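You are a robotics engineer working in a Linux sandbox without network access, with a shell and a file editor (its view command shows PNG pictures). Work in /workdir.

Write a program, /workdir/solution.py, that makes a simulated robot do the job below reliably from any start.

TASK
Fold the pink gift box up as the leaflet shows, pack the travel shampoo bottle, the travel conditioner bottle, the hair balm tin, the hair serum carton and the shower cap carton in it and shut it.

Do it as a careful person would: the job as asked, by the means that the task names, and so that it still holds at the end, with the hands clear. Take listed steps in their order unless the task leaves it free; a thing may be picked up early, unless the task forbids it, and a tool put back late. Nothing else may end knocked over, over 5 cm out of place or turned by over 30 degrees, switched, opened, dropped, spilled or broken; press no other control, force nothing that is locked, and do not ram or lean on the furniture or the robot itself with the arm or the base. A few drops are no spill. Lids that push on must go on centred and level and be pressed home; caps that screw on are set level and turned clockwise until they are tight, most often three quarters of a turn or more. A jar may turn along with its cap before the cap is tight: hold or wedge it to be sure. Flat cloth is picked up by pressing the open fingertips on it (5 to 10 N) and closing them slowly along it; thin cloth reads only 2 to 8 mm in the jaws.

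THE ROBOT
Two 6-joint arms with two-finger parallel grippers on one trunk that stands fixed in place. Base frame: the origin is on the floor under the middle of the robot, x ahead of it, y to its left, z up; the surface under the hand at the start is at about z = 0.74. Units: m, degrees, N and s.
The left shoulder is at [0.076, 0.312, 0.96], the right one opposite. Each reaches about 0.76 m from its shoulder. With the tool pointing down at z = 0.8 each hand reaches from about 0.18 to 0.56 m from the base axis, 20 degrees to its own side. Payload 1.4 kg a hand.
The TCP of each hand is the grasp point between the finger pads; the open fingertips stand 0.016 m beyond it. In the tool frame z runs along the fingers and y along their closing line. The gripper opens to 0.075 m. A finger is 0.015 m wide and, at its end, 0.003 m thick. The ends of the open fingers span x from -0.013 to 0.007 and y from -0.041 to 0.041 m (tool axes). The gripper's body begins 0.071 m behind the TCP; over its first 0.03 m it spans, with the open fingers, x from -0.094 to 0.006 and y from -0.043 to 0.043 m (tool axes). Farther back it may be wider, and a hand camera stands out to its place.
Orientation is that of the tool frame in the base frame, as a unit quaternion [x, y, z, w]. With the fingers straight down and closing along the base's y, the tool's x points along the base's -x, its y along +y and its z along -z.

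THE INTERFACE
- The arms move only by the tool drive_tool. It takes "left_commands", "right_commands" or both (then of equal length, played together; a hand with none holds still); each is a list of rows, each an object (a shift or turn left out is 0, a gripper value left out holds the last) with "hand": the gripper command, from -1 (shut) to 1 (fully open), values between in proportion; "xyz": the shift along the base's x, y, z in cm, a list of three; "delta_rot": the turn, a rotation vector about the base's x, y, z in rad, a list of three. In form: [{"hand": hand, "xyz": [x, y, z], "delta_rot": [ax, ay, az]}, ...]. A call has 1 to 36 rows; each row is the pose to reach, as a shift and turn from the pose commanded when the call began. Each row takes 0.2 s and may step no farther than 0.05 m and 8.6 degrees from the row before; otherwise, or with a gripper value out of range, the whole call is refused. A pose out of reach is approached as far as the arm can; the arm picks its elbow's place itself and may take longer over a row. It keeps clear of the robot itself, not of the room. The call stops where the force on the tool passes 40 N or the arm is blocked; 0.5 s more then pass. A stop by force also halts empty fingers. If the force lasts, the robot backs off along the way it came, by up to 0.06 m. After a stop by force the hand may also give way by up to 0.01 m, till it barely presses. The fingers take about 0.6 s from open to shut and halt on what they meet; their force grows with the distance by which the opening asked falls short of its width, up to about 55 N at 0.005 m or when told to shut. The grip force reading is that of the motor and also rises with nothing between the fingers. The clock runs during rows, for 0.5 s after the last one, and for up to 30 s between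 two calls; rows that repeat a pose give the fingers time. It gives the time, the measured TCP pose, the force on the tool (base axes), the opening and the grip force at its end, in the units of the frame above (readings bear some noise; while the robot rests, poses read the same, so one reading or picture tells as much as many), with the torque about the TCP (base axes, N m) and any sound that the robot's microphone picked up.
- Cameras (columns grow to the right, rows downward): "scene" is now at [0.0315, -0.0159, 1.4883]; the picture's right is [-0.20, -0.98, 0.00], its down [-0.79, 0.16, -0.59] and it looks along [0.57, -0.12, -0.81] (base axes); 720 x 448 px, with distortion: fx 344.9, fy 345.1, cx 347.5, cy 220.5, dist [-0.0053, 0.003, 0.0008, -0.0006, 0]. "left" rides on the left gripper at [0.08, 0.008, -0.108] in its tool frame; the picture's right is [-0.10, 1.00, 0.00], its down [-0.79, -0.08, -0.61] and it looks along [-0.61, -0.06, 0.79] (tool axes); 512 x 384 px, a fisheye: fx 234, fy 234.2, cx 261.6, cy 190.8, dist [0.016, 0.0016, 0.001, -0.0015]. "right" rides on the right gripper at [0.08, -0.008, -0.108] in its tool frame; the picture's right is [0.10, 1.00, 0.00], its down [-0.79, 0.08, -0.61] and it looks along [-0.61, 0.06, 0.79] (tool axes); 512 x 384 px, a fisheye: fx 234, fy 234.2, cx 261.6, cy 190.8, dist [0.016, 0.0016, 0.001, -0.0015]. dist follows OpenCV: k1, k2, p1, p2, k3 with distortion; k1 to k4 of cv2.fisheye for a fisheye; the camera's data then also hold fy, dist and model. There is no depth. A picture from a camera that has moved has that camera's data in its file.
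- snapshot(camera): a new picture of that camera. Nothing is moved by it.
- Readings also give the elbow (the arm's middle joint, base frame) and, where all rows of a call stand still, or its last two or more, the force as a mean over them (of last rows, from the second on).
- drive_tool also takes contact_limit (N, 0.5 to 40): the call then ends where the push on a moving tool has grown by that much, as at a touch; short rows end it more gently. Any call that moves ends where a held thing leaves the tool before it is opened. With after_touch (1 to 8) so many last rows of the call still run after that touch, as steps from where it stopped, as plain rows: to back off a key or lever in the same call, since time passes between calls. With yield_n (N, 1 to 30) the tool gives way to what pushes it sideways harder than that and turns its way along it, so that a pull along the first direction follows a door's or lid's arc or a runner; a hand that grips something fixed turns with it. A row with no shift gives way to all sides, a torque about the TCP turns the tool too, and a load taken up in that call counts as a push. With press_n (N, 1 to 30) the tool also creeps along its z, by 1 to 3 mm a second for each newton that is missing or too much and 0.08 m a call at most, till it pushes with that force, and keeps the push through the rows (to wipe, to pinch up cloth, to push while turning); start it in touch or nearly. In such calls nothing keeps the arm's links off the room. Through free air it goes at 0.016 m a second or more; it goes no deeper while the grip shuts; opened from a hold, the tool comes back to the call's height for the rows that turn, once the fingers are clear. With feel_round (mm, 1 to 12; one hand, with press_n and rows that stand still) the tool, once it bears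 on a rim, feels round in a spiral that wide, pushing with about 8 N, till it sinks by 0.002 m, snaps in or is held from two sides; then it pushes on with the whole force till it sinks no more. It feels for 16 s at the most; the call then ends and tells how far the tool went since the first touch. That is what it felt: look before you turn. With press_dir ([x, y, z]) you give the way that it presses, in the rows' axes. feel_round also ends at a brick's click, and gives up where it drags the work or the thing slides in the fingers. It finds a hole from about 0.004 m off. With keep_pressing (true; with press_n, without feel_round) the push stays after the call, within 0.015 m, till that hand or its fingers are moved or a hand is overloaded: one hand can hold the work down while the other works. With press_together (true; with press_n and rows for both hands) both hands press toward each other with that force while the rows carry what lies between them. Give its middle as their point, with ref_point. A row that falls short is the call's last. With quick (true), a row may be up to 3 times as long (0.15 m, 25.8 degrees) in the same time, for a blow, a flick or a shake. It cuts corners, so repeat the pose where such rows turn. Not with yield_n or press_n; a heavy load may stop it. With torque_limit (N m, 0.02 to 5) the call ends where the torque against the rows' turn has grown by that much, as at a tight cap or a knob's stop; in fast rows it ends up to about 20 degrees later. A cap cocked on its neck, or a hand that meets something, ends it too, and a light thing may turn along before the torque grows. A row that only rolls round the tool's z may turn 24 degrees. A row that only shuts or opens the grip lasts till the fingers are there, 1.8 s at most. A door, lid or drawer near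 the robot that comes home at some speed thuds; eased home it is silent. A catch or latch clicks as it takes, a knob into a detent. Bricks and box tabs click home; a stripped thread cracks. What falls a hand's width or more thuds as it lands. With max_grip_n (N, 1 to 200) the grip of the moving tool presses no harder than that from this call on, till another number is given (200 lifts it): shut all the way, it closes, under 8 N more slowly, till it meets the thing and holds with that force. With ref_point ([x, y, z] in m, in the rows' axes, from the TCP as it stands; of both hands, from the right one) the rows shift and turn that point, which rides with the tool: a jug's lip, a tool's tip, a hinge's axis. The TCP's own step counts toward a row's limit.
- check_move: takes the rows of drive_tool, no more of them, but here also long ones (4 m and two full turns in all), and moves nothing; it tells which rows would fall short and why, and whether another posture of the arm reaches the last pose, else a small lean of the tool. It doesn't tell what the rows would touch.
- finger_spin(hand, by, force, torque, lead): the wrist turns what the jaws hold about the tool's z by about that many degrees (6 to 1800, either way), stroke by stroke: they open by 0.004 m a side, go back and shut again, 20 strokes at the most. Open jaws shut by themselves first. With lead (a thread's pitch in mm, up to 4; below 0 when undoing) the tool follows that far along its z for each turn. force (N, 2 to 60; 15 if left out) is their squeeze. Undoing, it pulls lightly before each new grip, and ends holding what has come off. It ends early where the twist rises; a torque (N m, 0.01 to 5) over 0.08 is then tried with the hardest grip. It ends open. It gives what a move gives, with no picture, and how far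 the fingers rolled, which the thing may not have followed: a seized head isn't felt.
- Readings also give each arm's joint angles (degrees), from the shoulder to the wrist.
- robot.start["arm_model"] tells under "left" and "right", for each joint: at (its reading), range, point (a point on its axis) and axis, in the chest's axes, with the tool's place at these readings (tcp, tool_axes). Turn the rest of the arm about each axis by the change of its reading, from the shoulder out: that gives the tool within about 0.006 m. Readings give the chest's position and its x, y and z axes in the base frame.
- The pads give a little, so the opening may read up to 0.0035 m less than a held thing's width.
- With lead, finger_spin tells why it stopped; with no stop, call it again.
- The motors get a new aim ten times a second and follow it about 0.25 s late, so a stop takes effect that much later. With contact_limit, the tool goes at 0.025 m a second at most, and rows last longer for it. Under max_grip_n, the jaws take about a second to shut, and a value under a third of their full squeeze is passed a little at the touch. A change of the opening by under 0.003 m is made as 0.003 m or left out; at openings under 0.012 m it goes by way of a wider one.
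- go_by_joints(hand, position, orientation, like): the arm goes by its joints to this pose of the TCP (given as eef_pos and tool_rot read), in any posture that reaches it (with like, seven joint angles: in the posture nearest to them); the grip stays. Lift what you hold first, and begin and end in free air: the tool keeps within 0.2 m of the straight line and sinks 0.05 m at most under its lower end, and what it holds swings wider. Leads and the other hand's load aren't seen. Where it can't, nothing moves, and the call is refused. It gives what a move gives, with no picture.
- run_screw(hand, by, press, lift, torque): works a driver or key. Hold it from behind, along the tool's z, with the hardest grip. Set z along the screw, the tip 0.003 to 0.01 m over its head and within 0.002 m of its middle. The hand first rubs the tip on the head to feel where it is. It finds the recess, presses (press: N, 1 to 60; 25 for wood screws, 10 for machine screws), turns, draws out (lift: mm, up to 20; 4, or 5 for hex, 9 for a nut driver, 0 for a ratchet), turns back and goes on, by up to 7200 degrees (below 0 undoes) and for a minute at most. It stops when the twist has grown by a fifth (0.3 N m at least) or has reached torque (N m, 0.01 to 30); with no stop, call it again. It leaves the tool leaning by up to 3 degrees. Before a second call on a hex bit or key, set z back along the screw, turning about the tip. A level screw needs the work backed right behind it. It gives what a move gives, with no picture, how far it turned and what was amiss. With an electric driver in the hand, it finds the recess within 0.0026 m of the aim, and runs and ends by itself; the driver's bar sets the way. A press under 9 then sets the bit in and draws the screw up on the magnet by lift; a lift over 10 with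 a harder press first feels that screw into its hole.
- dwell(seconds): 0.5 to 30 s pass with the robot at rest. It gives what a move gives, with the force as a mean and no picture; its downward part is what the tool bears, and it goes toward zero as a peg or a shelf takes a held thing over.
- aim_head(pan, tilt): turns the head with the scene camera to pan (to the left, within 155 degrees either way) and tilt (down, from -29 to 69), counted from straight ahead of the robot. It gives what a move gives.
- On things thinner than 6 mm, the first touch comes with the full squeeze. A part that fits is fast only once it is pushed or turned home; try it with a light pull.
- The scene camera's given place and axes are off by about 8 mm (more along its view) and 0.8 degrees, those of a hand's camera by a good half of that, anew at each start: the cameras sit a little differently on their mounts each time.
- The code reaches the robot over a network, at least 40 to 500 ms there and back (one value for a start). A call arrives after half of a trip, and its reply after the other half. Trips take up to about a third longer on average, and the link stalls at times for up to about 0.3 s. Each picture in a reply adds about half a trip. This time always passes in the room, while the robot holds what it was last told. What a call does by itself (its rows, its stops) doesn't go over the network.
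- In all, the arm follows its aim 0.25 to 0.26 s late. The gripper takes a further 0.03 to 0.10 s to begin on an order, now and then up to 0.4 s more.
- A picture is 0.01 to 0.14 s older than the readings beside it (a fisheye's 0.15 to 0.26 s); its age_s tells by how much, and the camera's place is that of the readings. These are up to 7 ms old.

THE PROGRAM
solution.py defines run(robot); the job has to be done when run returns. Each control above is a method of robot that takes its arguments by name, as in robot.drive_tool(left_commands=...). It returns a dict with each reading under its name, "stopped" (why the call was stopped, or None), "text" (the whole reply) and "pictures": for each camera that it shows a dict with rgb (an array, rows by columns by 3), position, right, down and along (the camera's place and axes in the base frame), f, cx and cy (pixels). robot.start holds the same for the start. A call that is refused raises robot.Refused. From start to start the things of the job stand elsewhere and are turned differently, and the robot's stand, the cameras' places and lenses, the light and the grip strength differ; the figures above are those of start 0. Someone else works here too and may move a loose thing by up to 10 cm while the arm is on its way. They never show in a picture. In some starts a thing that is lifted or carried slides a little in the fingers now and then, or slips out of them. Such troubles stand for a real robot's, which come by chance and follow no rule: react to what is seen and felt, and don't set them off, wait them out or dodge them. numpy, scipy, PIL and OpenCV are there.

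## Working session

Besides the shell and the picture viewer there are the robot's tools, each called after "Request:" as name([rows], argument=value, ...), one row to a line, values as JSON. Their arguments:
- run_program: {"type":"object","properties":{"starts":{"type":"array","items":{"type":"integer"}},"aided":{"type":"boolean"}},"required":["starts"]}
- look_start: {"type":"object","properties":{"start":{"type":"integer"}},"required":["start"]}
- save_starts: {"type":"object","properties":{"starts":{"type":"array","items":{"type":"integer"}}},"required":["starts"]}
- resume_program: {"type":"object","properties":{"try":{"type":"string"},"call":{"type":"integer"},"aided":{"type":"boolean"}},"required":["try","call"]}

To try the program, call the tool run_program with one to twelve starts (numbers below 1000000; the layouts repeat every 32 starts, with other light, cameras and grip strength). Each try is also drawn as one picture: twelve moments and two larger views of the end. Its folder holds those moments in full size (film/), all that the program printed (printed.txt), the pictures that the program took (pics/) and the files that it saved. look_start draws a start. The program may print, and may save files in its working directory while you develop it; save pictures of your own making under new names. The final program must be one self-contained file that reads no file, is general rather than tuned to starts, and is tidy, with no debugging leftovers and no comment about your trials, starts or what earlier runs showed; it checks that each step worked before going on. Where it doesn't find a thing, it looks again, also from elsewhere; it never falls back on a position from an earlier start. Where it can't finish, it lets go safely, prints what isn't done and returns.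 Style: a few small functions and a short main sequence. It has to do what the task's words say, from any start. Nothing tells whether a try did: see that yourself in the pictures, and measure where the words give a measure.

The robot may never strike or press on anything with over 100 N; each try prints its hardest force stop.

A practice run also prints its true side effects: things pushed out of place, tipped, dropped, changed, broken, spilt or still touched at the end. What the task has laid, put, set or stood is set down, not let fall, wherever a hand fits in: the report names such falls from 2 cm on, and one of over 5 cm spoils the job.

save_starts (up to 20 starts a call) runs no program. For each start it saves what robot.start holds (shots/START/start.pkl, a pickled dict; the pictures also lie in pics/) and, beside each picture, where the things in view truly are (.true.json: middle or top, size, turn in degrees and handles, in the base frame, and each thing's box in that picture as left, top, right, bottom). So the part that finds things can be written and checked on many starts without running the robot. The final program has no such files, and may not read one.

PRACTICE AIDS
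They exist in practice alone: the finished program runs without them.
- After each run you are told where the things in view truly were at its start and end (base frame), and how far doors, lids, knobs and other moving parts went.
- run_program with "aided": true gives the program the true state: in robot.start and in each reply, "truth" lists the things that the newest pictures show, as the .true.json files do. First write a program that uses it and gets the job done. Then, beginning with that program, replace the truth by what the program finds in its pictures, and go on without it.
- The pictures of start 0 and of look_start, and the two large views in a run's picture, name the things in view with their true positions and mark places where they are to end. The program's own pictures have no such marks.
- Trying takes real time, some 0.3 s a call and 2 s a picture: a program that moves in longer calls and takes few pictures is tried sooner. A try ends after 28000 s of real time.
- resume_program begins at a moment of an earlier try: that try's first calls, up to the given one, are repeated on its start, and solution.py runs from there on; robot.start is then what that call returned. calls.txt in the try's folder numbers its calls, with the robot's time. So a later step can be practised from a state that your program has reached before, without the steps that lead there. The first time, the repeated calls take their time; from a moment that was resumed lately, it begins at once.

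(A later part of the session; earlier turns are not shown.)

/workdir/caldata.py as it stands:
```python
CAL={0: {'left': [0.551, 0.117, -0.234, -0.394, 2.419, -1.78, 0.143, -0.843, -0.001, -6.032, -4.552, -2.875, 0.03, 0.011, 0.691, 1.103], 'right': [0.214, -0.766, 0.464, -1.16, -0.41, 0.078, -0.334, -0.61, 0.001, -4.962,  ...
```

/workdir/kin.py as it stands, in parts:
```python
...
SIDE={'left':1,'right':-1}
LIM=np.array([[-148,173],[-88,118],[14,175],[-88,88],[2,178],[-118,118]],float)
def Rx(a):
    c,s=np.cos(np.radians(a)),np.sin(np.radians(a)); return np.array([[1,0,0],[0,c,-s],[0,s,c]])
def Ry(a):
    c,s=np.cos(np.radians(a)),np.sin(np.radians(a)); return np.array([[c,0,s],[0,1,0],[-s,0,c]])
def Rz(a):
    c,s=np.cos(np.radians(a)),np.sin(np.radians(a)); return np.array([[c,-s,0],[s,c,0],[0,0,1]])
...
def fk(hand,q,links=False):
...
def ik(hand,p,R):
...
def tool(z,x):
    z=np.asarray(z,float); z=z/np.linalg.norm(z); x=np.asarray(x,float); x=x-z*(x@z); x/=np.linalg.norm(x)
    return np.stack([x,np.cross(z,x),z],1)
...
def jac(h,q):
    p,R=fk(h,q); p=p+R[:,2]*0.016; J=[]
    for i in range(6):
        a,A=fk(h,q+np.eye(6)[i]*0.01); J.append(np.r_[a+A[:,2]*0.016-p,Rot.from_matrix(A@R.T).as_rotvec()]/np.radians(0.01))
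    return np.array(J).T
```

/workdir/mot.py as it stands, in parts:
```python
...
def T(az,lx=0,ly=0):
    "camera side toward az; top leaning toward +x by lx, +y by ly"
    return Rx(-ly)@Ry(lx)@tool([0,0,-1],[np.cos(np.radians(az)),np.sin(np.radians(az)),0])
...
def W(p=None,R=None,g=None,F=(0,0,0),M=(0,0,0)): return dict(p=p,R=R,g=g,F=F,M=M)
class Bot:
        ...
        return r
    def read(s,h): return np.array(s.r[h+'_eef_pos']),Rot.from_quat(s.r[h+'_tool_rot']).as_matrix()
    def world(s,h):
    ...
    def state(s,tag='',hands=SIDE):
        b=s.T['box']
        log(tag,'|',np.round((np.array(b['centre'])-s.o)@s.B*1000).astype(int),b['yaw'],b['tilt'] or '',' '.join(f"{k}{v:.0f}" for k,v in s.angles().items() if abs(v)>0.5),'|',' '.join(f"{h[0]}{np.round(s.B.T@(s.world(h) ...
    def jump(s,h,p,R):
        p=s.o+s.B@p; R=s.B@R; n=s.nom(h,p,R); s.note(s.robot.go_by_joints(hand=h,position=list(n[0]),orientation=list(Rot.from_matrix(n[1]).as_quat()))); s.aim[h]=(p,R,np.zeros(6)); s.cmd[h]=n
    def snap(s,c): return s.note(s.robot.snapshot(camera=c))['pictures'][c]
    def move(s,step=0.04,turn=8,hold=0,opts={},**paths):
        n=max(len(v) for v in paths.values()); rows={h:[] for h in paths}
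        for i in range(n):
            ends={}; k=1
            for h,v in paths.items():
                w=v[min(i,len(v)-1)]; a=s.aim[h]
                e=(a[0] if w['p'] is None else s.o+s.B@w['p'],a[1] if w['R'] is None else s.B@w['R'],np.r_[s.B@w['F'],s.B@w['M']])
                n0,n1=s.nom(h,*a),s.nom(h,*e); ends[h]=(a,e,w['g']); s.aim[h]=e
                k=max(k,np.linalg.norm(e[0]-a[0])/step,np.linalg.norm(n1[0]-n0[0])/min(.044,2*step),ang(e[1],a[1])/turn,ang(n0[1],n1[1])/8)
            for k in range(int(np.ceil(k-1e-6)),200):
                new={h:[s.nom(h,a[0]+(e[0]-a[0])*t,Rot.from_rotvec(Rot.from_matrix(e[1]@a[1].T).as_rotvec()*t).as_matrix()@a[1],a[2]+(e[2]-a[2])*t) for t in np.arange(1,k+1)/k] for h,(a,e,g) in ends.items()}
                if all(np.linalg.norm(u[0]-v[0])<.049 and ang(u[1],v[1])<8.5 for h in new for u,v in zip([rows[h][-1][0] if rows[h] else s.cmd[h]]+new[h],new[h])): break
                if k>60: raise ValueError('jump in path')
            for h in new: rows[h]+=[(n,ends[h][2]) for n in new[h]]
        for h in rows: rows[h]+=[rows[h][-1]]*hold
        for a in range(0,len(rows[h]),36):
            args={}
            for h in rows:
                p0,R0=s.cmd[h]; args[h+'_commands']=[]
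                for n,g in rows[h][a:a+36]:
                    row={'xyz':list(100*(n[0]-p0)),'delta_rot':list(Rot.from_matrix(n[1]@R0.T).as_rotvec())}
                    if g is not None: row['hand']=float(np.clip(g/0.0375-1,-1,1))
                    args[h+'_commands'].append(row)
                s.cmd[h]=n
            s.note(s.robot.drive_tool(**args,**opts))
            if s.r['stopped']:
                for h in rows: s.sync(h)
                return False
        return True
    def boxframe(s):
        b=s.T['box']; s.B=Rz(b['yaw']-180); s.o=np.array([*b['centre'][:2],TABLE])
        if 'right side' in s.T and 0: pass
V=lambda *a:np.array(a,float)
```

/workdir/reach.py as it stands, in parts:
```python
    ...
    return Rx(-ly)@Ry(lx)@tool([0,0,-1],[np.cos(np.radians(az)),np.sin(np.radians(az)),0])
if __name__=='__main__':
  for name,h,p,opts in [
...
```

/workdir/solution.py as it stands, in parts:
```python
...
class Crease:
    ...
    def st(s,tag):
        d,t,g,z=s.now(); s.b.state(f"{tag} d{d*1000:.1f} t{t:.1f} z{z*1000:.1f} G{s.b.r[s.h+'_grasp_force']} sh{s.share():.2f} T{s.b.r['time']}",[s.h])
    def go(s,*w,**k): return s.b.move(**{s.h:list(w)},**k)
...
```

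Request:
resume_program(try="018_start0", call=7, aided=true)

```text
start 0: the program ran to its end; ended at 41 s after 20 calls; force stops 1, the hardest at 40 N; side effects: none; picture: runs/024_start0/film.png
truly, at the start (base frame, m): pink gift box middle [0.461, -0.174, 0.741], turned 164.0 degrees; travel shampoo bottle middle [0.52, 0.21, 0.75], turned -56.0 degrees; pink gift box inside top [0.461, -0.176, 0.743], turned 164.0 degrees; travel conditioner bottle middle [0.324, 0.156, 0.75], turned 165.0 degrees; hair balm tin middle [0.475, 0.343, 0.75], turned 72.0 degrees; hair serum carton middle [0.641, 0.108, 0.75], turned 29.0 degrees; shower cap carton middle [0.51, 0.11, 0.749], turned -103.0 degrees; pink gift box right side middle [0.35, -0.141, 0.741], turned to 0.0 degrees (shut 90.0, open 0.0); pink gift box right front ear middle [0.381, -0.034, 0.741], turned to -0.0 degrees (shut 90.0, open 0.0); pink gift box right back ear middle [0.319, -0.248, 0.741], turned to 0.0 degrees (shut 90.0, open 0.0); pink gift box front wall middle [0.492, -0.067, 0.741], turned to -0.0 degrees (shut 90.0, open 0.0); pink gift box wall top middle [0.5, -0.04, 0.741], turned to -0.0 degrees (shut 90.0, open 0.0); pink gift box inner wall middle [0.508, -0.014, 0.741], turned to 0.0 degrees (shut 90.0, open 0.0); pink gift box back wall middle [0.43, -0.281, 0.741], turned to -0.0 degrees (shut 90.0, open 0.0); pink gift box right lid wing middle [0.298, -0.356, 0.741], turned to 0.0 degrees (shut 90.0, open 0.0); pink gift box left side middle [0.573, -0.207, 0.741], turned to 0.0 degrees (shut 90.0, open 0.0)
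truly, at the end (base frame, m): pink gift box middle [0.395, -0.114, 0.741], turned 176.0 degrees; travel shampoo bottle middle [0.52, 0.21, 0.75], turned -56.0 degrees; pink gift box inside top [0.395, -0.116, 0.743], turned 176.0 degrees; travel conditioner bottle middle [0.324, 0.156, 0.75], turned 165.0 degrees; hair balm tin middle [0.475, 0.343, 0.75], turned 72.0 degrees; hair serum carton middle [0.641, 0.108, 0.75], turned 29.0 degrees; shower cap carton middle [0.51, 0.11, 0.749], turned -103.0 degrees; pink gift box left side middle [0.511, -0.122, 0.742], turned to 0.1 degrees (shut 90.0, open 0.0); pink gift box left back ear middle [0.503, -0.233, 0.742], turned to 0.2 degrees (shut 90.0, open 0.0); pink gift box back wall middle [0.387, -0.225, 0.742], turned to 0.1 degrees (shut 90.0, open 0.0); pink gift box left front ear middle [0.518, -0.01, 0.742], turned to 0.0 degrees (shut 90.0, open 0.0); pink gift box front wall middle [0.402, -0.003, 0.742], turned to 0.6 degrees (shut 90.0, open 0.0); pink gift box left lid wing middle [0.486, -0.341, 0.742], turned to 0.2 degrees (shut 90.0, open 0.0); pink gift box wall top middle [0.404, 0.024, 0.742], turned to -0.1 degrees (shut 90.0, open 0.0); pink gift box lid middle [0.38, -0.331, 0.742], turned to -0.1 degrees (shut 90.0, open 0.0); pink gift box right side middle [0.279, -0.107, 0.742], turned to 0.2 degrees (shut 90.0, open 0.0)
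truly, parts that move: pink gift box right side turns from 90 (shut) to 0 (open) degrees: 0 at the start, 0 to 6.9 on the way, 0.2 at the end; pink gift box right front ear turns from 90 (shut) to 0 (open) degrees: -0 at the start, -0 to 0.2 on the way, 0.2 at the end; pink gift box right back ear turns from 90 (shut) to 0 (open) degrees: 0 at the start, 0 to 0.2 on the way, 0.2 at the end; pink gift box front wall turns from 90 (shut) to 0 (open) degrees: -0 at the start, -0 to 0.6 on the way, 0.6 at the end; pink gift box wall top turns from 90 (shut) to 0 (open) degrees: -0 at the start, -0.1 to -0 on the way, -0.1 at the end; pink gift box inner wall turns from 90 (shut) to 0 (open) degrees: 0 at the start, 0 to 0.2 on the way, 0.2 at the end; pink gift box back wall turns from 90 (shut) to 0 (open) degrees: -0 at the start, -0.1 to 0.2 on the way, 0.1 at the end; pink gift box right lid wing turns from 90 (shut) to 0 (open) degrees: 0 at the start, 0 to 0.3 on the way, 0.3 at the end
```

```bash
cd /workdir; ./show
```

```text
press d17.2 t-1.9 z0.8 G0.0 sh0.54 T17.3 | [0 0 1] 176.0 | r[-4 1 -1] a1 F[ 0 0 -27] o75 
level -1.6 d18.3 t-1.4 z0.9 G0.0 sh1.01 T18.1 | [0 0 1] 176.0 | r[-3 0 -2] a0 F[ 2 0 -25] o75 
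level -2.6 d17.2 t-1.8 z0.9 G0.1 sh0.44 T18.9 | [0 0 1] 176.0 | r[-4 1 -1] a1 F[ -1 0 -26] o75 
level -0.7 d18.3 t-0.8 z0.8 G0.1 sh1.08 T19.7 | [0 0 1] 176.0 | r[-3 1 -2] a0 F[ 4 1 -23] o75 
level -2.0 d18.3 t-1.6 z1.0 G0.0 sh1.02 T20.5 | [0 0 1] 176.0 | r[-3 1 -2] a0 F[ 2 0 -25] o75 
squeeze d17.8 t-2.4 z4.6 G0.0 sh0.51 T21.7 | [ 2 -1 2] 176.0 | r[0 0 0] a0 F[0 0 0] o67 stopped in row 2 (right hand): the force on the tool passed its limit at 40 N (the readings are from after the stop); the commanded pose is now the measured one 
tilt d14.6 t4.2 z0.9 G12.7 sh1.19 T22.7 | [ 2 -1 1] 176.0 RS7 | r[-5 1 -1] a1 F[ 2 0 -26] o63 
tilt d12.5 t7.4 z1.3 G0.0 sh1.17 T25.3 | [0 0 1] 176.0 | r[ 7 2 -4] a1 F[ -1 2 -25] o31 
free d24.4 t0.8 z55.0 G0.1 sh0.52 T27.6 | [0 1 1] 176.0 | r[-1 3 -4] a1 F[-1 -1 0] o75 
press d22.8 t-3.2 z0.4 G0.1 sh-0.08 T30.9 | [0 0 1] 176.0 | r[-2 6 -3] a1 F[ 7 0 -25] o74 
level 0.0 d23.4 t-0.9 z-0.2 G0.1 sh1.03 T31.7 | [0 0 1] 176.0 | r[-2 6 -4] a2 F[ 0 -1 -23] o75 
level -1.0 d23.4 t-2.0 z-0.4 G0.0 sh1.00 T32.5 | [0 0 1] 176.0 | r[-2 6 -4] a2 F[ -2 0 -24] o75 
level -1.9 d23.0 t-2.4 z-0.3 G0.1 sh0.11 T33.3 | [0 0 1] 176.0 | r[-2 6 -3] a2 F[ 6 0 -24] o75 
level 1.1 d25.8 t-0.5 z-0.8 G0.0 sh1.02 T34.2 | [0 0 1] 176.0 | r[-4 7 -5] a3 F[ -3 -1 -25] o75 
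squeeze d24.6 t-0.5 z-0.4 G8.2 sh1.00 T35.2 | [0 0 1] 176.0 | r[-3 8 -4] a3 F[ -1 -1 -26] o71 
tilt d22.4 t3.6 z0.0 G0.1 sh0.82 T36.5 | [1 0 1] 176.0 | r[-9 6 -5] a3 F[ 3 0 -27] o53 
tilt d22.3 t7.4 z0.2 G0.0 sh1.09 T38.4 | [2 0 1] 176.0 | r[-15 6 -6] a4 F[ 2 -2 -27] o24 
free d27.7 t-0.7 z58.5 G0.0 sh0.39 T40.9 | [2 0 1] 176.0 FW1 | r[-3 3 -2] a1 F[ 3 1 -1] o75 

1 pics
```

```bash
cd /workdir
cat > body.py <<'E'
sind=lambda a:np.sin(np.radians(a)); cosd=lambda a:np.cos(np.radians(a))
X=.0915; L=.0495
def sides(b,y=.02,lean=6):
    S={'left':-1,'right':1}; AZ={'left':90,'right':270}
    def pad(h,u,z,F=(0,0),g=.075,lean=lean):
        s=S[h]; R=T(AZ[h],lean*s); ax=R[:,1]*np.sign(R[0,1]*s); f=V(s*F[0],0,F[1])
        return W(V(s*(X+u),y,z)-ax*g/2,R,g,f,np.cross(ax*g/2,f))
    def both(*rows,**k): b.move(**{h:[pad(h,*r) for r in rows] for h in S},**k)
    both((.058,.07),(.058,.008),(.058,0,(0,-3)),step=.03); b.state('down')
    both((L,0,(-4,-3)),(L,0,(-11,-3)),step=.004); b.state('touch')
    for t,f in[(10,10),(20,9),(35,6),(50,4),(65,3)]:
        both((L*cosd(t),L*sind(t),(-f,2/cosd(t)*min(1,t/20)-f*sind(t)/cosd(t))),step=.005); b.state(f'arc {t}')
    both((L,L*sind(t)),(L,.09)); b.state('free')
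def finish(b,h,s,az,y):
    c=V(s*X,y,.0014); R=T(az,12*s)
    b.move(**{h:[W(c+[s*.012,0,.08],R,.065),W(c+[s*.012,0,.014],R)]}); b.state('down',[h])
    b.move(**{h:[W(c-R[:,2]*.014,R,0)]},hold=2); b.state('pinch',[h])
    R=T(az,-20*s)
    b.move(**{h:[W(c-R[:,2]*.014,R,F=(0,0,-2))]},hold=1); b.state('over',[h])
    b.move(**{h:[W(c+[0,0,.014],T(az)),W(g=.03),W(),W(c+[0,0,.09])]}); b.state('free',[h])
def run(robot):
    b=Bot(robot,CAL[0]); b.boxframe()
    b.jump('right',V(.1,0,.1),T(270)); b.jump('left',V(-.12,.04,.1),T(90))
    sides(b)
    b.boxframe(); b.move(left=[W(V(-.08,.3,.15))])
    finish(b,'right',1,270,-.03); b.boxframe()
    finish(b,'right',-1,270,-.03); b.snap('right'); b.snap('scene')
E
./mk
```

```text
(no output)
```

Request:
resume_program(try="018_start0", call=7, aided=true)

```text
start 0: the program crashed; ended at 15 s after 2 calls; force stops 0; side effects: none; picture: runs/025_start0/film.png
truly, at the start (base frame, m): pink gift box middle [0.461, -0.174, 0.741], turned 164.0 degrees; travel shampoo bottle middle [0.52, 0.21, 0.75], turned -56.0 degrees; pink gift box inside top [0.461, -0.176, 0.743], turned 164.0 degrees; travel conditioner bottle middle [0.324, 0.156, 0.75], turned 165.0 degrees; hair balm tin middle [0.475, 0.343, 0.75], turned 72.0 degrees; hair serum carton middle [0.641, 0.108, 0.75], turned 29.0 degrees; shower cap carton middle [0.51, 0.11, 0.749], turned -103.0 degrees; pink gift box right side middle [0.35, -0.141, 0.741], turned to 0.0 degrees (shut 90.0, open 0.0); pink gift box right front ear middle [0.381, -0.034, 0.741], turned to -0.0 degrees (shut 90.0, open 0.0); pink gift box right back ear middle [0.319, -0.248, 0.741], turned to 0.0 degrees (shut 90.0, open 0.0); pink gift box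 front wall middle [0.492, -0.067, 0.741], turned to -0.0 degrees (shut 90.0, open 0.0); pink gift box wall top middle [0.5, -0.04, 0.741], turned to -0.0 degrees (shut 90.0, open 0.0); pink gift box inner wall middle [0.508, -0.014, 0.741], turned to 0.0 degrees (shut 90.0, open 0.0); pink gift box back wall middle [0.43, -0.281, 0.741], turned to -0.0 degrees (shut 90.0, open 0.0); pink gift box right lid wing middle [0.298, -0.356, 0.741], turned to 0.0 degrees (shut 90.0, open 0.0); pink gift box left side middle [0.573, -0.207, 0.741], turned to 0.0 degrees (shut 90.0, open 0.0)
truly, at the end (base frame, m): pink gift box middle [0.393, -0.115, 0.742], turned 176.0 degrees; travel shampoo bottle middle [0.52, 0.21, 0.75], turned -56.0 degrees; pink gift box inside top [0.393, -0.116, 0.743], turned 176.0 degrees; travel conditioner bottle middle [0.324, 0.156, 0.75], turned 165.0 degrees; hair balm tin middle [0.475, 0.343, 0.75], turned 72.0 degrees; hair serum carton middle [0.641, 0.108, 0.75], turned 29.0 degrees; shower cap carton middle [0.51, 0.11, 0.749], turned -103.0 degrees; pink gift box inner wall middle [0.406, 0.051, 0.742], turned to 0.2 degrees (shut 90.0, open 0.0); pink gift box wall top middle [0.404, 0.024, 0.742], turned to -0.1 degrees (shut 90.0, open 0.0); pink gift box right front ear middle [0.286, 0.006, 0.742], turned to 0.0 degrees (shut 90.0, open 0.0); pink gift box front wall middle [0.401, -0.004, 0.742], turned to -0.0 degrees (shut 90.0, open 0.0); pink gift box left side middle [0.508, -0.124, 0.742], turned to 0.1 degrees (shut 90.0, open 0.0); pink gift box left front ear middle [0.517, -0.012, 0.742], turned to 0.0 degrees (shut 90.0, open 0.0); pink gift box left back ear middle [0.5, -0.234, 0.742], turned to 0.0 degrees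 (shut 90.0, open 0.0); pink gift box right side middle [0.277, -0.106, 0.742], turned to 0.1 degrees (shut 90.0, open 0.0); pink gift box back wall middle [0.384, -0.226, 0.742], turned to -0.1 degrees (shut 90.0, open 0.0)
truly, parts that move: pink gift box right side turns from 90 (shut) to 0 (open) degrees: 0 at the start, 0 to 0.1 on the way, 0.1 at the end; pink gift box right front ear turns from 90 (shut) to 0 (open) degrees: -0 at the start, -0 to -0 on the way, 0 at the end; pink gift box right back ear turns from 90 (shut) to 0 (open) degrees: 0 at the start, 0 to 0 on the way, 0 at the end; pink gift box front wall turns from 90 (shut) to 0 (open) degrees: -0 at the start, -0 to -0 on the way, -0 at the end; pink gift box wall top turns from 90 (shut) to 0 (open) degrees: -0 at the start, -0.1 to -0 on the way, -0.1 at the end; pink gift box inner wall turns from 90 (shut) to 0 (open) degrees: 0 at the start, 0 to 0.2 on the way, 0.2 at the end; pink gift box back wall turns from 90 (shut) to 0 (open) degrees: -0 at the start, -0.1 to -0 on the way, -0.1 at the end; pink gift box right lid wing turns from 90 (shut) to 0 (open) degrees: 0 at the start, 0 to 0.3 on the way, 0.3 at the end
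Traceback (most recent call last):
  File "solution.py", line 149, in run
    b.jump('right',V(.1,0,.1),T(270)); b.jump('left',V(-.12,.04,.1),T(90))
                                       ~~~~~~^^^^^^^^^^^^^^^^^^^^^^^^^^^^^
  File "solution.py", line 92, in jump
    p=s.o+s.B@p; R=s.B@R; n=s.nom(h,p,R); s.note(s.robot.go_by_joints(hand=h,position=list(n[0]),orientation=list(Rot.from_matrix(n[1]).as_quat()))); s.aim[h]=(p,R,np.zeros(6)); s.cmd[h]=n
                                                 ~~~~~~~~~~~~~~~~~~~~^^^^^^^^^^^^^^^^^^^^^^^^^^^^^^^^^^^^^^^^^^^^^^^^^^^^^^^^^^^^^^^^^^^^^^^^^^^^^^
Refused: it found no way there; nothing moved
```

```bash
cd /workdir; ./show
```

```text
1 pics
```

```bash
cd /workdir; cat > dry <<'E'
#!/usr/bin/env python3
"""kinematic dry run of solution.py: ./dry x y yaw(mine)"""
import sys,os,numpy as np,runpy,traceback
from kin import *
def shape(h,p,R,g):
    q=ik(h,p,R); p,R,(sh,el,w,p6)=fk(h,q,True); t=lambda x,y,hh:p+R@[x,y,.016-hh]
    caps=[(sh,el,.045,'upper'),(el,w,.04,'fore'),(w,p6,.04,'wrist'),(p6,t(-.044,0,.125),.035,'motor'),
      (t(-.075,-.035,.1),t(-.075,.035,.1),.02,'body'),(t(-.014,-.035,.1),t(-.014,.035,.1),.02,'body'),(t(-.044,-.035,.1),t(-.044,.035,.1),.02,'body'),(t(-.02,0,.14),t(.08,0,.13),.012,'stalk'),(t(.08,0,.124),t(.09,0,.135),.022,'cam')]
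    for s in(1,-1): caps+=[(t(0,s*(g/2+.003),.003),t(-.006,s*(g/2+.01),.08),.006,'finger'),(t(0,s*(g/2+.003),.003),t(-.075,s*(g/2+.01),.08),.006,'finger')]
    P=np.concatenate([np.linspace(a,b,9) for a,b,r,n in caps]); return P,np.repeat([c[2] for c in caps],9),np.repeat([c[3] for c in caps],9),q
class Mock:
    class Refused(Exception): pass
    def __init__(s,x,y,yaw):
        s.p={'left':np.array([.244,.48,1.]),'right':np.array([.3,-.3,1.])}; s.R={h:tool([0,0,-1],[-1,0,0]) for h in SIDE}; s.g={h:.075 for h in SIDE}; s.t=0; s.n=0
        s.box=dict(name='pink gift box',centre=[x,y,.741],yaw=yaw+180,tilt=0); s.start=s.rd()
    def rd(s):
        r=dict(time=s.t,stopped=None,text='',truth=[s.box],pictures={c:None for c in('left','right','scene')})
        for h in SIDE: r.update({h+'_eef_pos':s.p[h].copy(),h+'_tool_rot':Rot.from_matrix(s.R[h]).as_quat(),h+'_opening':s.g[h],h+'_contact_force':[0,0,0.],h+'_torque':[0,0,0.],h+'_grasp_force':0})
        return r
    def gap(s):
        a,b=[shape(h,s.p[h],s.R[h],s.g[h]) for h in SIDE]; D=np.linalg.norm(a[0][:,None]-b[0],axis=2)-a[1][:,None]-b[1]; i,j=np.unravel_index(D.argmin(),D.shape)
        plat=min(np.min((np.hypot(np.maximum(k[0][:,0]-.19,0),np.maximum(k[0][:,2]-.89,0))-k[1])[27:]) for k in(a,b))
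        return D.min(),a[2][i]+'/'+b[2][j],min(np.min(np.minimum(k[3]-LIM[:,0],LIM[:,1]-k[3])) for k in(a,b)),plat
    def report(s,G,what):
        s.n+=1; g=min(G); m=min(x[2] for x in G); pl=min(x[3] for x in G)
        if g[0]<.03 or m<6 or pl<.02: print(s.n,what,'line',[f.lineno for f in traceback.extract_stack() if f.filename=='solution.py'][:-1],f'gap {g[0]*1000:.0f} {g[1]} joint {m:.0f} platform {pl*1000:.0f}')
    def drive_tool(s,**k):
        p0,R0=dict(s.p),dict(s.R); G=[]; hs=[h for h in SIDE if h+'_commands' in k]
        for i in range(len(k[hs[0]+'_commands'])):
            for h in hs:
                r=k[h+'_commands'][i]; s.p[h]=p0[h]+np.array(r['xyz'])/100; s.R[h]=Rot.from_rotvec(r['delta_rot']).as_matrix()@R0[h]
                if 'hand' in r: s.g[h]=(r['hand']+1)*.0375
            G.append(s.gap()); s.t+=.2
        s.t+=.6; s.report(G,'drive'); return s.rd()
    def go_by_joints(s,hand,position,orientation,**k):
        s.p[hand]=np.array(position); s.R[hand]=Rot.from_quat(orientation).as_matrix(); s.t+=2; s.report([s.gap()],'jump'); return s.rd()
    def snapshot(s,camera): return s.rd()
    def aim_head(s,**k): return s.rd()
    def dwell(s,seconds): return s.rd()
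if __name__=='__main__':
    m=Mock(*map(float,sys.argv[1:4])); runpy.run_path('solution.py')['run'](m); print('time',m.t,'calls',m.n)
E
chmod +x dry; cat > mk <<'E'
#!/bin/sh
cat kin.py caldata.py mot.py body.py > solution.py
cat >> solution.py <<'X'
_run=run
def run(robot):
    try: _run(robot)
    except Exception as e:
        import traceback; print(repr(e),[f.lineno for f in traceback.extract_tb(e.__traceback__)])
X
python3 -m py_compile solution.py
E
./mk; ./dry .393 -.115 -4
```

```text
2 jump line [156, 149] gap -3 fore/fore joint 11 platform 36
ValueError('out of reach right [ 0.5063 -0.1029  0.8139] None') [156, 150, 135, 134, 101, 83]
time 4 calls 2
```

```bash
cd /workdir; cp dry drymod.py; cat > search.py <<'E'
from drymod import *
import itertools
STIFF=np.array([80,80,80,10,10,10.])
def T(az,lx=0,ly=0): return Rx(-ly)@Ry(lx)@tool([0,0,-1],[np.cos(np.radians(az)),np.sin(np.radians(az)),0])
def sh(h,p,R,g,F=None):
    q=ik(h,p-R[:,2]*.016,R)
    if q is None: return None
    if F is not None: q=q+np.degrees(jac(h,q).T@np.r_[F,0,0,0]/STIFF)
    m=min(np.min(np.minimum(q-LIM[:,0],LIM[:,1]-q)),(q[2]-14)/2)
    if m<0: return None
    k=shape(h,*fk(h,q),g); return k,m,np.min((np.hypot(np.maximum(k[0][:,0]-.19,0),np.maximum(k[0][:,2]-.89,0))-k[1])[27:])
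def gap(a,b): return (np.linalg.norm(a[0][:,None]-b[0],axis=2)-a[1][:,None]-b[1]).min()
if __name__=='__main__':
  out=[]
  for xc,yc,yaw,sl,dy in itertools.product((.35,.37,.39),(-.15,-.1,-.05,0),(-30,-20,-10,0,10,20,30),(-1,1),(0,.02)):
    if sl*yaw<0: continue
    B=Rz(yaw); o=np.array([xc,yc,.74]); K={}
    for h,s,y in(('left',sl,dy),('right',-sl,-dy)):
        for az in(90,270):
            R=T(az,6*s); r=[sh(h,o+B@[s*(u-.0375),y,z],B@R,.075,None if f==0 else B@[-s*f,0,0]) for u,z,f in((.15,.05,0),(.141,0,10),(.112,.045,3))]
            if all(r): K[h,az]=r
    for a in(90,270):
        for c in(90,270):
            if('left',a) in K and ('right',c) in K:
                l,r=K['left',a],K['right',c]
                out.append((min(gap(u[0],v[0]) for u,v in zip(l,r))*1000,min(k[1] for k in l+r),min(k[2] for k in l+r)*1000,xc,yc,yaw,sl,dy,a,c))
  out.sort(key=lambda t:-min(t[0]/3,t[1],t[2]/2))
  for t in out[:25]: print('gap %.0f joint %.0f plat %.0f'%t[:3],t[3:])
  print()
  for t in [t for t in out if abs(t[5])<=10][:8]: print('gap %.0f joint %.0f plat %.0f'%t[:3],t[3:])
E
python3 search.py
```

```text
gap 5 joint 5 plat 22 (0.39, -0.05, 0, -1, 0.02, 90, 90)
gap 3 joint 3 plat 15 (0.39, -0.1, -10, -1, 0.02, 90, 90)
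gap 3 joint 11 plat 22 (0.39, -0.1, 0, -1, 0.02, 90, 90)
gap 4 joint 10 plat 2 (0.37, -0.1, 0, -1, 0.02, 90, 90)
gap 6 joint 4 plat 2 (0.37, -0.05, 0, -1, 0.02, 90, 90)
gap 3 joint 9 plat 15 (0.39, -0.15, -10, -1, 0.02, 90, 90)
gap 4 joint 1 plat 13 (0.39, -0.15, -20, -1, 0.02, 90, 90)
gap 1 joint 9 plat 6 (0.39, -0.05, -30, -1, 0, 90, 270)
gap 1 joint 7 plat 22 (0.39, -0.15, 0, -1, 0.02, 90, 90)
gap 0 joint 12 plat 2 (0.37, -0.15, 0, -1, 0.02, 90, 90)
gap -3 joint 17 plat 6 (0.39, -0.1, -30, -1, 0, 90, 270)
gap -4 joint 16 plat 16 (0.39, -0.05, -30, -1, 0.02, 90, 270)
gap -4 joint 7 plat 12 (0.39, -0.15, -10, -1, 0, 90, 90)
gap -5 joint 13 plat 2 (0.37, -0.1, 0, -1, 0.02, 90, 270)
gap -5 joint 3 plat 23 (0.37, 0, -20, -1, 0.02, 270, 270)
gap -5 joint 3 plat 23 (0.37, 0, 20, 1, 0.02, 90, 90)
gap -5 joint 3 plat 2 (0.37, -0.05, 0, -1, 0.02, 90, 270)
gap -5 joint 5 plat 16 (0.39, 0, 30, 1, 0.02, 90, 270)
gap -5 joint 5 plat 16 (0.39, 0, -30, -1, 0.02, 90, 270)
gap -6 joint 15 plat 15 (0.39, -0.15, -10, -1, 0.02, 90, 270)
gap -6 joint 12 plat 6 (0.39, -0.1, -20, -1, 0, 90, 270)
gap -6 joint 9 plat 13 (0.39, -0.05, -20, -1, 0.02, 90, 270)
gap -6 joint 22 plat -4 (0.37, -0.05, -30, -1, 0.02, 90, 270)
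gap -5 joint 15 plat -4 (0.37, 0, -30, -1, 0.02, 90, 270)
gap -5 joint 15 plat -4 (0.37, 0, 30, 1, 0.02, 90, 270)

gap 5 joint 5 plat 22 (0.39, -0.05, 0, -1, 0.02, 90, 90)
gap 3 joint 3 plat 15 (0.39, -0.1, -10, -1, 0.02, 90, 90)
gap 3 joint 11 plat 22 (0.39, -0.1, 0, -1, 0.02, 90, 90)
gap 4 joint 10 plat 2 (0.37, -0.1, 0, -1, 0.02, 90, 90)
gap 6 joint 4 plat 2 (0.37, -0.05, 0, -1, 0.02, 90, 90)
gap 3 joint 9 plat 15 (0.39, -0.15, -10, -1, 0.02, 90, 90)
gap 1 joint 7 plat 22 (0.39, -0.15, 0, -1, 0.02, 90, 90)
gap 0 joint 12 plat 2 (0.37, -0.15, 0, -1, 0.02, 90, 90)
```

```bash
cd /workdir; python3 - <<'E'
from search import *
def pair(a,b):
    D=(np.linalg.norm(a[0][:,None]-b[0],axis=2)-a[1][:,None]-b[1]); i,j=np.unravel_index(D.argmin(),D.shape); return f'{D.min()*1000:.0f} {a[2][i]}/{b[2][j]}'
out=[]
for xc,yc,yaw,sl,dy,y0,g in itertools.product((.37,.385,.40),(-.15,-.1,-.05,0),(-30,-20,-10,0,10,20,30),(-1,1),(0,.02,.035),(0,),(.058,)):
    if sl*yaw<0: continue
    B=Rz(yaw); o=np.array([xc,yc,.74]); K={}
    for h,s,y in(('left',sl,dy),('right',-sl,-dy)):
        for az in(90,270):
            R=T(az,7*s); r=[sh(h,o+B@[s*(u-g/2),y,z],B@R,g,None if f==0 else B@[-s*f,-f*y/.141,0]) for u,z,f in((.15,.05,0),(.141,0,10),(.112,.045,3))]
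            if all(r): K[h,az]=r
    for a in(90,270):
        for c in(90,270):
            if('left',a) in K and ('right',c) in K:
                l,r=K['left',a],K['right',c]
                out.append((min(gap(u[0],v[0]) for u,v in zip(l,r))*1000,min(k[1] for k in l+r),min(k[2] for k in l+r)*1000,xc,yc,yaw,sl,dy,a,c,[pair(u[0],v[0]) for u,v in zip(l,r)]))
out.sort(key=lambda t:-min(t[0]/3,t[1],t[2]/2))
for t in out[:14]: print('gap %.0f joint %.0f plat %.0f'%t[:3],*t[3:])
E
```

```text
gap 30 joint 10 plat 22 0.4 -0.1 0 -1 0.035 90 90 ['58 fore/upper', '30 finger/finger', '54 body/body']
gap 30 joint 12 plat 22 0.4 -0.15 0 -1 0.035 90 90 ['32 fore/upper', '30 finger/finger', '44 fore/fore']
gap 30 joint 12 plat 18 0.4 -0.15 -10 -1 0.035 90 90 ['71 fore/upper', '30 finger/finger', '53 body/body']
gap 22 joint 9 plat 22 0.4 -0.1 0 -1 0.02 90 90 ['36 fore/upper', '22 finger/finger', '35 fore/fore']
gap 21 joint 10 plat 15 0.4 -0.15 -10 -1 0.02 90 90 ['50 fore/upper', '21 finger/finger', '51 fore/fore']
gap 20 joint 11 plat 18 0.4 -0.15 -10 -1 0.035 90 270 ['28 fore/upper', '20 finger/finger', '20 fore/fore']
gap 18 joint 8 plat 13 0.4 -0.1 -20 -1 0.02 90 270 ['68 wrist/upper', '18 finger/finger', '36 fore/fore']
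gap 30 joint 6 plat 22 0.4 -0.05 0 -1 0.035 90 90 ['81 wrist/upper', '30 finger/finger', '54 body/body']
gap 18 joint 16 plat 19 0.4 -0.15 -20 -1 0.035 90 270 ['66 fore/upper', '18 finger/finger', '45 fore/fore']
gap 18 joint 15 plat 17 0.4 -0.1 -30 -1 0.02 90 270 ['105 fore/upper', '18 finger/finger', '52 finger/finger']
gap 17 joint 13 plat 13 0.4 -0.15 -20 -1 0.02 90 270 ['45 fore/upper', '17 finger/finger', '27 fore/fore']
gap 17 joint 18 plat 17 0.4 -0.15 -30 -1 0.02 90 270 ['82 fore/upper', '17 finger/finger', '52 fore/fore']
gap 17 joint 12 plat 19 0.4 -0.1 -20 -1 0.035 90 270 ['88 fore/upper', '17 finger/finger', '55 body/body']
gap 30 joint 5 plat 18 0.4 -0.1 -10 -1 0.035 90 90 ['98 fore/upper', '30 finger/finger', '54 body/body']
```

```bash
cd /workdir; python3 - <<'E'
s=open('body.py').read()
s=s.replace("def sides(b,y=.02,lean=6):","def sides(b,dy=.03,lean=7):").replace("AZ={'left':90,'right':270}","AZ={'left':90,'right':90}")
s=s.replace("g=.075,lean=lean","g=.06,lean=lean").replace("f=V(s*F[0],0,F[1])","y=-s*dy; f=V(s*F[0],F[0]*y/(X+u),F[1])")
s=s.replace("b.jump('right',V(.1,0,.1),T(270)); b.jump('left',V(-.12,.04,.1),T(90))","b.jump('left',V(-.1,.2,.1),T(90)); b.jump('right',V(.1,-.05,.08),T(90))")
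s=s.replace("finish(b,'right',1,270,-.03); b.boxframe()","finish(b,'right',1,90,-.03); b.boxframe(); b.move(right=[W(V(0,-.03,.1),T(180)),W(V(-.06,-.03,.1),T(270))])")
open('body.py','w').write(s)
E
./mk; ./dry .393 -.115 -4
```

```text
3 drive line [156, 150, 135, 134] gap 63 fore/upper joint 10 platform 18
4 drive line [156, 150, 136, 134] gap 17 finger/finger joint 10 platform 23
5 drive line [156, 150, 138, 134] gap 21 finger/finger joint 10 platform 74
6 drive line [156, 150, 138, 134] gap 29 finger/finger joint 10 platform 72
12 drive line [156, 152, 142] gap 216 body/cam joint 3 platform 101
time 36.6 calls 20
```

Request:
resume_program(try="018_start0", call=7, aided=true)

```text
start 0: the program ran to its end; ended at 50 s after 22 calls; force stops 0; side effects: none; picture: runs/026_start0/film.png
truly, at the start (base frame, m): pink gift box middle [0.461, -0.174, 0.741], turned 164.0 degrees; travel shampoo bottle middle [0.52, 0.21, 0.75], turned -56.0 degrees; pink gift box inside top [0.461, -0.176, 0.743], turned 164.0 degrees; travel conditioner bottle middle [0.324, 0.156, 0.75], turned 165.0 degrees; hair balm tin middle [0.475, 0.343, 0.75], turned 72.0 degrees; hair serum carton middle [0.641, 0.108, 0.75], turned 29.0 degrees; shower cap carton middle [0.51, 0.11, 0.749], turned -103.0 degrees; pink gift box right side middle [0.35, -0.141, 0.741], turned to 0.0 degrees (shut 90.0, open 0.0); pink gift box right front ear middle [0.381, -0.034, 0.741], turned to -0.0 degrees (shut 90.0, open 0.0); pink gift box right back ear middle [0.319, -0.248, 0.741], turned to 0.0 degrees (shut 90.0, open 0.0); pink gift box front wall middle [0.492, -0.067, 0.741], turned to -0.0 degrees (shut 90.0, open 0.0); pink gift box wall top middle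 [0.5, -0.04, 0.741], turned to -0.0 degrees (shut 90.0, open 0.0); pink gift box inner wall middle [0.508, -0.014, 0.741], turned to 0.0 degrees (shut 90.0, open 0.0); pink gift box back wall middle [0.43, -0.281, 0.741], turned to -0.0 degrees (shut 90.0, open 0.0); pink gift box right lid wing middle [0.298, -0.356, 0.741], turned to 0.0 degrees (shut 90.0, open 0.0); pink gift box left side middle [0.573, -0.207, 0.741], turned to 0.0 degrees (shut 90.0, open 0.0)
truly, at the end (base frame, m): pink gift box middle [0.395, -0.111, 0.742], turned 173.0 degrees; travel shampoo bottle middle [0.52, 0.21, 0.75], turned -56.0 degrees; pink gift box inside top [0.395, -0.113, 0.743], turned 173.0 degrees; travel conditioner bottle middle [0.324, 0.156, 0.75], turned 165.0 degrees; hair balm tin middle [0.475, 0.343, 0.75], turned 72.0 degrees; hair serum carton middle [0.641, 0.108, 0.75], turned 29.0 degrees; shower cap carton middle [0.51, 0.11, 0.749], turned -103.0 degrees; pink gift box right side middle [0.28, -0.097, 0.742], turned to 0.9 degrees (shut 90.0, open 0.0); pink gift box right back ear middle [0.267, -0.207, 0.742], turned to -0.1 degrees (shut 90.0, open 0.0); pink gift box back wall middle [0.382, -0.222, 0.742], turned to -0.0 degrees (shut 90.0, open 0.0); pink gift box right front ear middle [0.294, 0.015, 0.742], turned to -0.1 degrees (shut 90.0, open 0.0); pink gift box front wall middle [0.409, -0.001, 0.742], turned to -0.1 degrees (shut 90.0, open 0.0); pink gift box right lid wing middle [0.263, -0.317, 0.742], turned to 0.3 degrees (shut 90.0, open 0.0); pink gift box wall top middle [0.412, 0.027, 0.742], turned to 0.0 degrees (shut 90.0, open 0.0); pink gift box inner wall middle [0.415, 0.054, 0.742], turned to 0.3 degrees (shut 90.0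, open 0.0); pink gift box lid middle [0.369, -0.327, 0.741], turned to 0.0 degrees (shut 90.0, open 0.0)
truly, parts that move: pink gift box right side turns from 90 (shut) to 0 (open) degrees: 0 at the start, 0 to 2.9 on the way, 0.9 at the end; pink gift box right front ear turns from 90 (shut) to 0 (open) degrees: -0 at the start, -0.2 to -0 on the way, -0.1 at the end; pink gift box right back ear turns from 90 (shut) to 0 (open) degrees: 0 at the start, -0.1 to 0 on the way, -0.1 at the end; pink gift box front wall turns from 90 (shut) to 0 (open) degrees: -0 at the start, -0.1 to -0 on the way, -0.1 at the end; pink gift box wall top turns from 90 (shut) to 0 (open) degrees: -0 at the start, -0.1 to -0 on the way, 0 at the end; pink gift box inner wall turns from 90 (shut) to 0 (open) degrees: 0 at the start, 0 to 0.3 on the way, 0.3 at the end; pink gift box back wall turns from 90 (shut) to 0 (open) degrees: -0 at the start, -1.4 to -0 on the way, -0 at the end; pink gift box right lid wing turns from 90 (shut) to 0 (open) degrees: 0 at the start, 0 to 0.3 on the way, 0.3 at the end
```

```bash
cd /workdir; ./show
```

```text
down | [0 0 2] 176.0 | l[-1 1 -1] a0 F[ 1 0 -5] o60 r[-2 -2 0] a1 F[-2 0 -4] o59 
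touch | [1 0 2] 175.0 | l[7 0 1] a2 F[11 -3 -2] o61 r[-7 -1 1] a2 F[-11 2 -3] o60 
arc 10 | [0 0 3] 175.0 | l[ 5 0 -4] a1 F[8 1 2] o61 r[-7 -1 -7] a1 F[-11 1 1] o60 
arc 20 | [-1 0 11] 175.0 1 BW-1 | l[ 2 1 -7] a1 F[8 0 1] o61 r[-5 -2 -6] a1 F[-11 2 0] o60 
arc 35 | [-1 0 21] 174.0 2 BW-1 | l[-5 3 -9] a2 F[ 8 -3 0] o60 r[ 1 -3 -8] a0 F[-9 1 0] o60 
arc 50 | [ 0 0 34] 174.0 4 BW-1 | l[-12 4 -7] a3 F[ 6 -1 0] o60 r[11 -4 -7] a2 F[-6 1 0] o60 
arc 65 | [ 2 0 41] 173.0 5 RS3 BW-1 | l[-21 6 -7] a4 F[6 1 0] o60 r[23 -5 -5] a5 F[-8 0 1] o60 
free | [2 4 2] 173.0 RS1 | l[ 0 1 -4] a1 F[ 0 -1 1] o60 r[-1 -3 -4] a1 F[3 2 1] o60 
down | [0 0 2] 173.0 | r[ 1 -1 1] a1 F[-1 0 0] o64 
pinch | [0 0 2] 173.0 RS1 | r[-2 -3 -5] a0 F[ 0 -1 1] o0 
over | [0 0 2] 173.0 RS1 | r[ -8 -5 -10] a2 F[1 0 0] o0 
free | [0 0 2] 173.0 | r[-2 -1 -2] a0 F[2 1 0] o30 
down | [0 0 2] 173.0 RS1 | r[-1 2 1] a0 F[-1 0 -2] o65 
pinch | [0 0 2] 173.0 RS1 | r[-2 1 0] a0 F[ 0 -1 0] o0 
over | [0 0 2] 173.0 RS1 | r[ 2 2 -3] a1 F[0 0 0] o0 
free | [0 0 2] 173.0 RS1 | r[ 0 -1 -3] a0 F[ 0 -1 0] o30 

3 pics
```

```bash
cd /workdir
python3 - <<'E'
s=open('body.py').read()
a=s.index('def sides'); z=s.index('def finish')
s=s[:a]+'''OTHER={'left':'right','right':'left'}
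def side(b,h,s,az,Rh,dy=.02,lean=7,g=.06,push=10):
    o=OTHER[h]; y=SIDE[h]*dy; R=T(az,lean*s); ax=R[:,1]*np.sign(R[0,1]*s); hold=V(-s*.055,-y,.003); k=2*y/.19
    def pad(u,z,f=0,fz=0):
        F=V(-s*f,-f*k,fz); return W(V(s*(X+u),y,z)-ax*g/2,R,g,F,np.cross(ax*g/2,F))
    def held(f): return W(hold,F=(s*f/2,f*k/2,-24))
    b.move(**{o:[W(hold+[0,0,.06],Rh,0),W(hold+[0,0,.008]),W(hold,F=(0,0,-4)),held(0)],h:[pad(.058,.06),pad(.058,.008),pad(.058,0,0,-3)]},step=.03); b.state('down')
    b.move(**{o:[held(0),held(push)],h:[pad(L,0,4,-3),pad(L,0,push+1,-3)]},step=.004); b.state('touch')
    for t,f in[(10,push),(20,push-1),(35,6),(50,4),(68,3)]:
        b.move(**{o:[held(f)],h:[pad(L*cosd(t),L*sind(t),f,2/cosd(t)*min(1,t/20)-f*sind(t)/cosd(t)+1.5)]},step=.005); b.state(f'arc {t}')
    b.move(**{o:[held(0),W(hold+[0,0,.08])],h:[pad(L,L*sind(t)),pad(L,.09)]}); b.state('free')
'''+s[z:]
a=s.index("    b.jump('left',V(-.1,.2,.1)"); z=s.index("    b.boxframe(); b.move(left")
s=s[:a]+'''    b.jump('left',V(-.1,.2,.1),T(90)); b.jump('right',V(.055,-.08,.08),T(180,0,-25))
    side(b,'left',-1,90,T(230,0,-25))
    b.boxframe()
    b.move(left=[W(V(-.06,.1,.1),T(120,0,25))],right=[W(V(.08,-.08,.1),T(170))]); b.move(right=[W(V(.1,-.04,.1),T(90))])
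    side(b,'right',1,90,T(130,0,30))
'''+s[z:]
open('body.py','w').write(s)
E
./mk; ./dry .393 -.115 -4
```

```text
3 drive line [159, 150, 135] gap 63 fore/fore joint 31 platform 18
4 drive line [159, 150, 136] gap -2 finger/body joint 42 platform 23
5 drive line [159, 150, 138] gap 2 finger/body joint 48 platform 74
6 drive line [159, 150, 138] gap 10 finger/body joint 46 platform 72
7 drive line [159, 150, 138] gap 20 finger/body joint 41 platform 64
22 drive line [159, 155, 142] gap 258 body/cam joint 3 platform 103
time 56.40000000000021 calls 30
```

```bash
cd /workdir; for o in "230,10,-35" "270,10,-35" "200,10,-35" "140,10,-35" "110,10,-30"; do sed -i "s/side(b,'left',-1,90,T([^)]*))/side(b,'left',-1,90,T($o))/" body.py; ./mk; echo $o; ./dry .393 -.115 -4 | head -3; done
```

```text
230,10,-35
3 drive line [159, 150, 135] gap 68 fore/upper joint 30 platform 18
22 drive line [159, 155, 142] gap 258 body/cam joint 3 platform 103
time 56.600000000000215 calls 30
270,10,-35
3 drive line [159, 150, 135] gap 72 fore/fore joint 31 platform 18
4 drive line [159, 150, 136] gap -12 finger/body joint 40 platform 23
5 drive line [159, 150, 138] gap -9 finger/body joint 40 platform 74
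200,10,-35
3 drive line [159, 150, 135] gap 70 fore/upper joint 28 platform 18
22 drive line [159, 155, 142] gap 258 body/cam joint 3 platform 103
time 56.000000000000206 calls 30
140,10,-35
3 drive line [159, 150, 135] gap 52 body/cam joint 31 platform 18
4 drive line [159, 150, 136] gap -4 finger/cam joint 42 platform 23
5 drive line [159, 150, 138] gap 1 finger/cam joint 42 platform 74
110,10,-30
3 drive line [159, 150, 135] gap 81 body/cam joint 31 platform 18
4 drive line [159, 150, 136] gap -5 finger/cam joint 42 platform 23
5 drive line [159, 150, 138] gap -3 finger/cam joint 42 platform 74
```

```bash
cd /workdir; sed -i "s/side(b,'left',-1,90,T([^)]*))/side(b,'left',-1,90,T(205,10,-35))/" body.py; ./mk
```

```text
(no output)
```

Request:
resume_program(try="018_start0", call=7, aided=true)

```text
start 0: the program ran to its end; ended at 69 s after 32 calls; force stops 0; side effects: none; picture: runs/027_start0/film.png
truly, at the start (base frame, m): pink gift box middle [0.461, -0.174, 0.741], turned 164.0 degrees; travel shampoo bottle middle [0.52, 0.21, 0.75], turned -56.0 degrees; pink gift box inside top [0.461, -0.176, 0.743], turned 164.0 degrees; travel conditioner bottle middle [0.324, 0.156, 0.75], turned 165.0 degrees; hair balm tin middle [0.475, 0.343, 0.75], turned 72.0 degrees; hair serum carton middle [0.641, 0.108, 0.75], turned 29.0 degrees; shower cap carton middle [0.51, 0.11, 0.749], turned -103.0 degrees; pink gift box right side middle [0.35, -0.141, 0.741], turned to 0.0 degrees (shut 90.0, open 0.0); pink gift box right front ear middle [0.381, -0.034, 0.741], turned to -0.0 degrees (shut 90.0, open 0.0); pink gift box right back ear middle [0.319, -0.248, 0.741], turned to 0.0 degrees (shut 90.0, open 0.0); pink gift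 box front wall middle [0.492, -0.067, 0.741], turned to -0.0 degrees (shut 90.0, open 0.0); pink gift box wall top middle [0.5, -0.04, 0.741], turned to -0.0 degrees (shut 90.0, open 0.0); pink gift box inner wall middle [0.508, -0.014, 0.741], turned to 0.0 degrees (shut 90.0, open 0.0); pink gift box back wall middle [0.43, -0.281, 0.741], turned to -0.0 degrees (shut 90.0, open 0.0); pink gift box right lid wing middle [0.298, -0.356, 0.741], turned to 0.0 degrees (shut 90.0, open 0.0); pink gift box left side middle [0.573, -0.207, 0.741], turned to 0.0 degrees (shut 90.0, open 0.0)
truly, at the end (base frame, m): pink gift box middle [0.387, -0.111, 0.741], turned 176.0 degrees; travel shampoo bottle middle [0.52, 0.21, 0.75], turned -56.0 degrees; pink gift box inside top [0.387, -0.112, 0.743], turned 176.0 degrees; travel conditioner bottle middle [0.324, 0.156, 0.75], turned 165.0 degrees; hair balm tin middle [0.475, 0.343, 0.75], turned 72.0 degrees; hair serum carton middle [0.641, 0.108, 0.75], turned 29.0 degrees; shower cap carton middle [0.51, 0.11, 0.749], turned -103.0 degrees; pink gift box right side middle [0.271, -0.102, 0.742], turned to 0.0 degrees (shut 90.0, open 0.0); pink gift box right back ear middle [0.263, -0.212, 0.742], turned to 0.0 degrees (shut 90.0, open 0.0); pink gift box back wall middle [0.379, -0.222, 0.741], turned to -0.0 degrees (shut 90.0, open 0.0); pink gift box right front ear middle [0.28, 0.01, 0.742], turned to 0.0 degrees (shut 90.0, open 0.0); pink gift box front wall middle [0.395, 0.0, 0.742], turned to 0.0 degrees (shut 90.0, open 0.0); pink gift box wall top middle [0.397, 0.028, 0.742], turned to -0.1 degrees (shut 90.0, open 0.0); pink gift box right lid wing middle [0.265, -0.323, 0.742], turned to 0.3 degrees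 (shut 90.0, open 0.0); pink gift box left side middle [0.503, -0.119, 0.742], turned to 0.0 degrees (shut 90.0, open 0.0); pink gift box lid middle [0.371, -0.327, 0.741], turned to -0.0 degrees (shut 90.0, open 0.0)
truly, parts that move: pink gift box right side turns from 90 (shut) to 0 (open) degrees: 0 at the start, 0 to 10 on the way, 0 at the end; pink gift box right front ear turns from 90 (shut) to 0 (open) degrees: -0 at the start, -0 to -0 on the way, 0 at the end; pink gift box right back ear turns from 90 (shut) to 0 (open) degrees: 0 at the start, 0 to 0 on the way, 0 at the end; pink gift box front wall turns from 90 (shut) to 0 (open) degrees: -0 at the start, -0 to 0.2 on the way, 0 at the end; pink gift box wall top turns from 90 (shut) to 0 (open) degrees: -0 at the start, -0.1 to -0 on the way, -0.1 at the end; pink gift box inner wall turns from 90 (shut) to 0 (open) degrees: 0 at the start, 0 to 0.2 on the way, 0.1 at the end; pink gift box back wall turns from 90 (shut) to 0 (open) degrees: -0 at the start, -0.1 to 0.2 on the way, -0 at the end; pink gift box right lid wing turns from 90 (shut) to 0 (open) degrees: 0 at the start, 0 to 0.3 on the way, 0.3 at the end
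```

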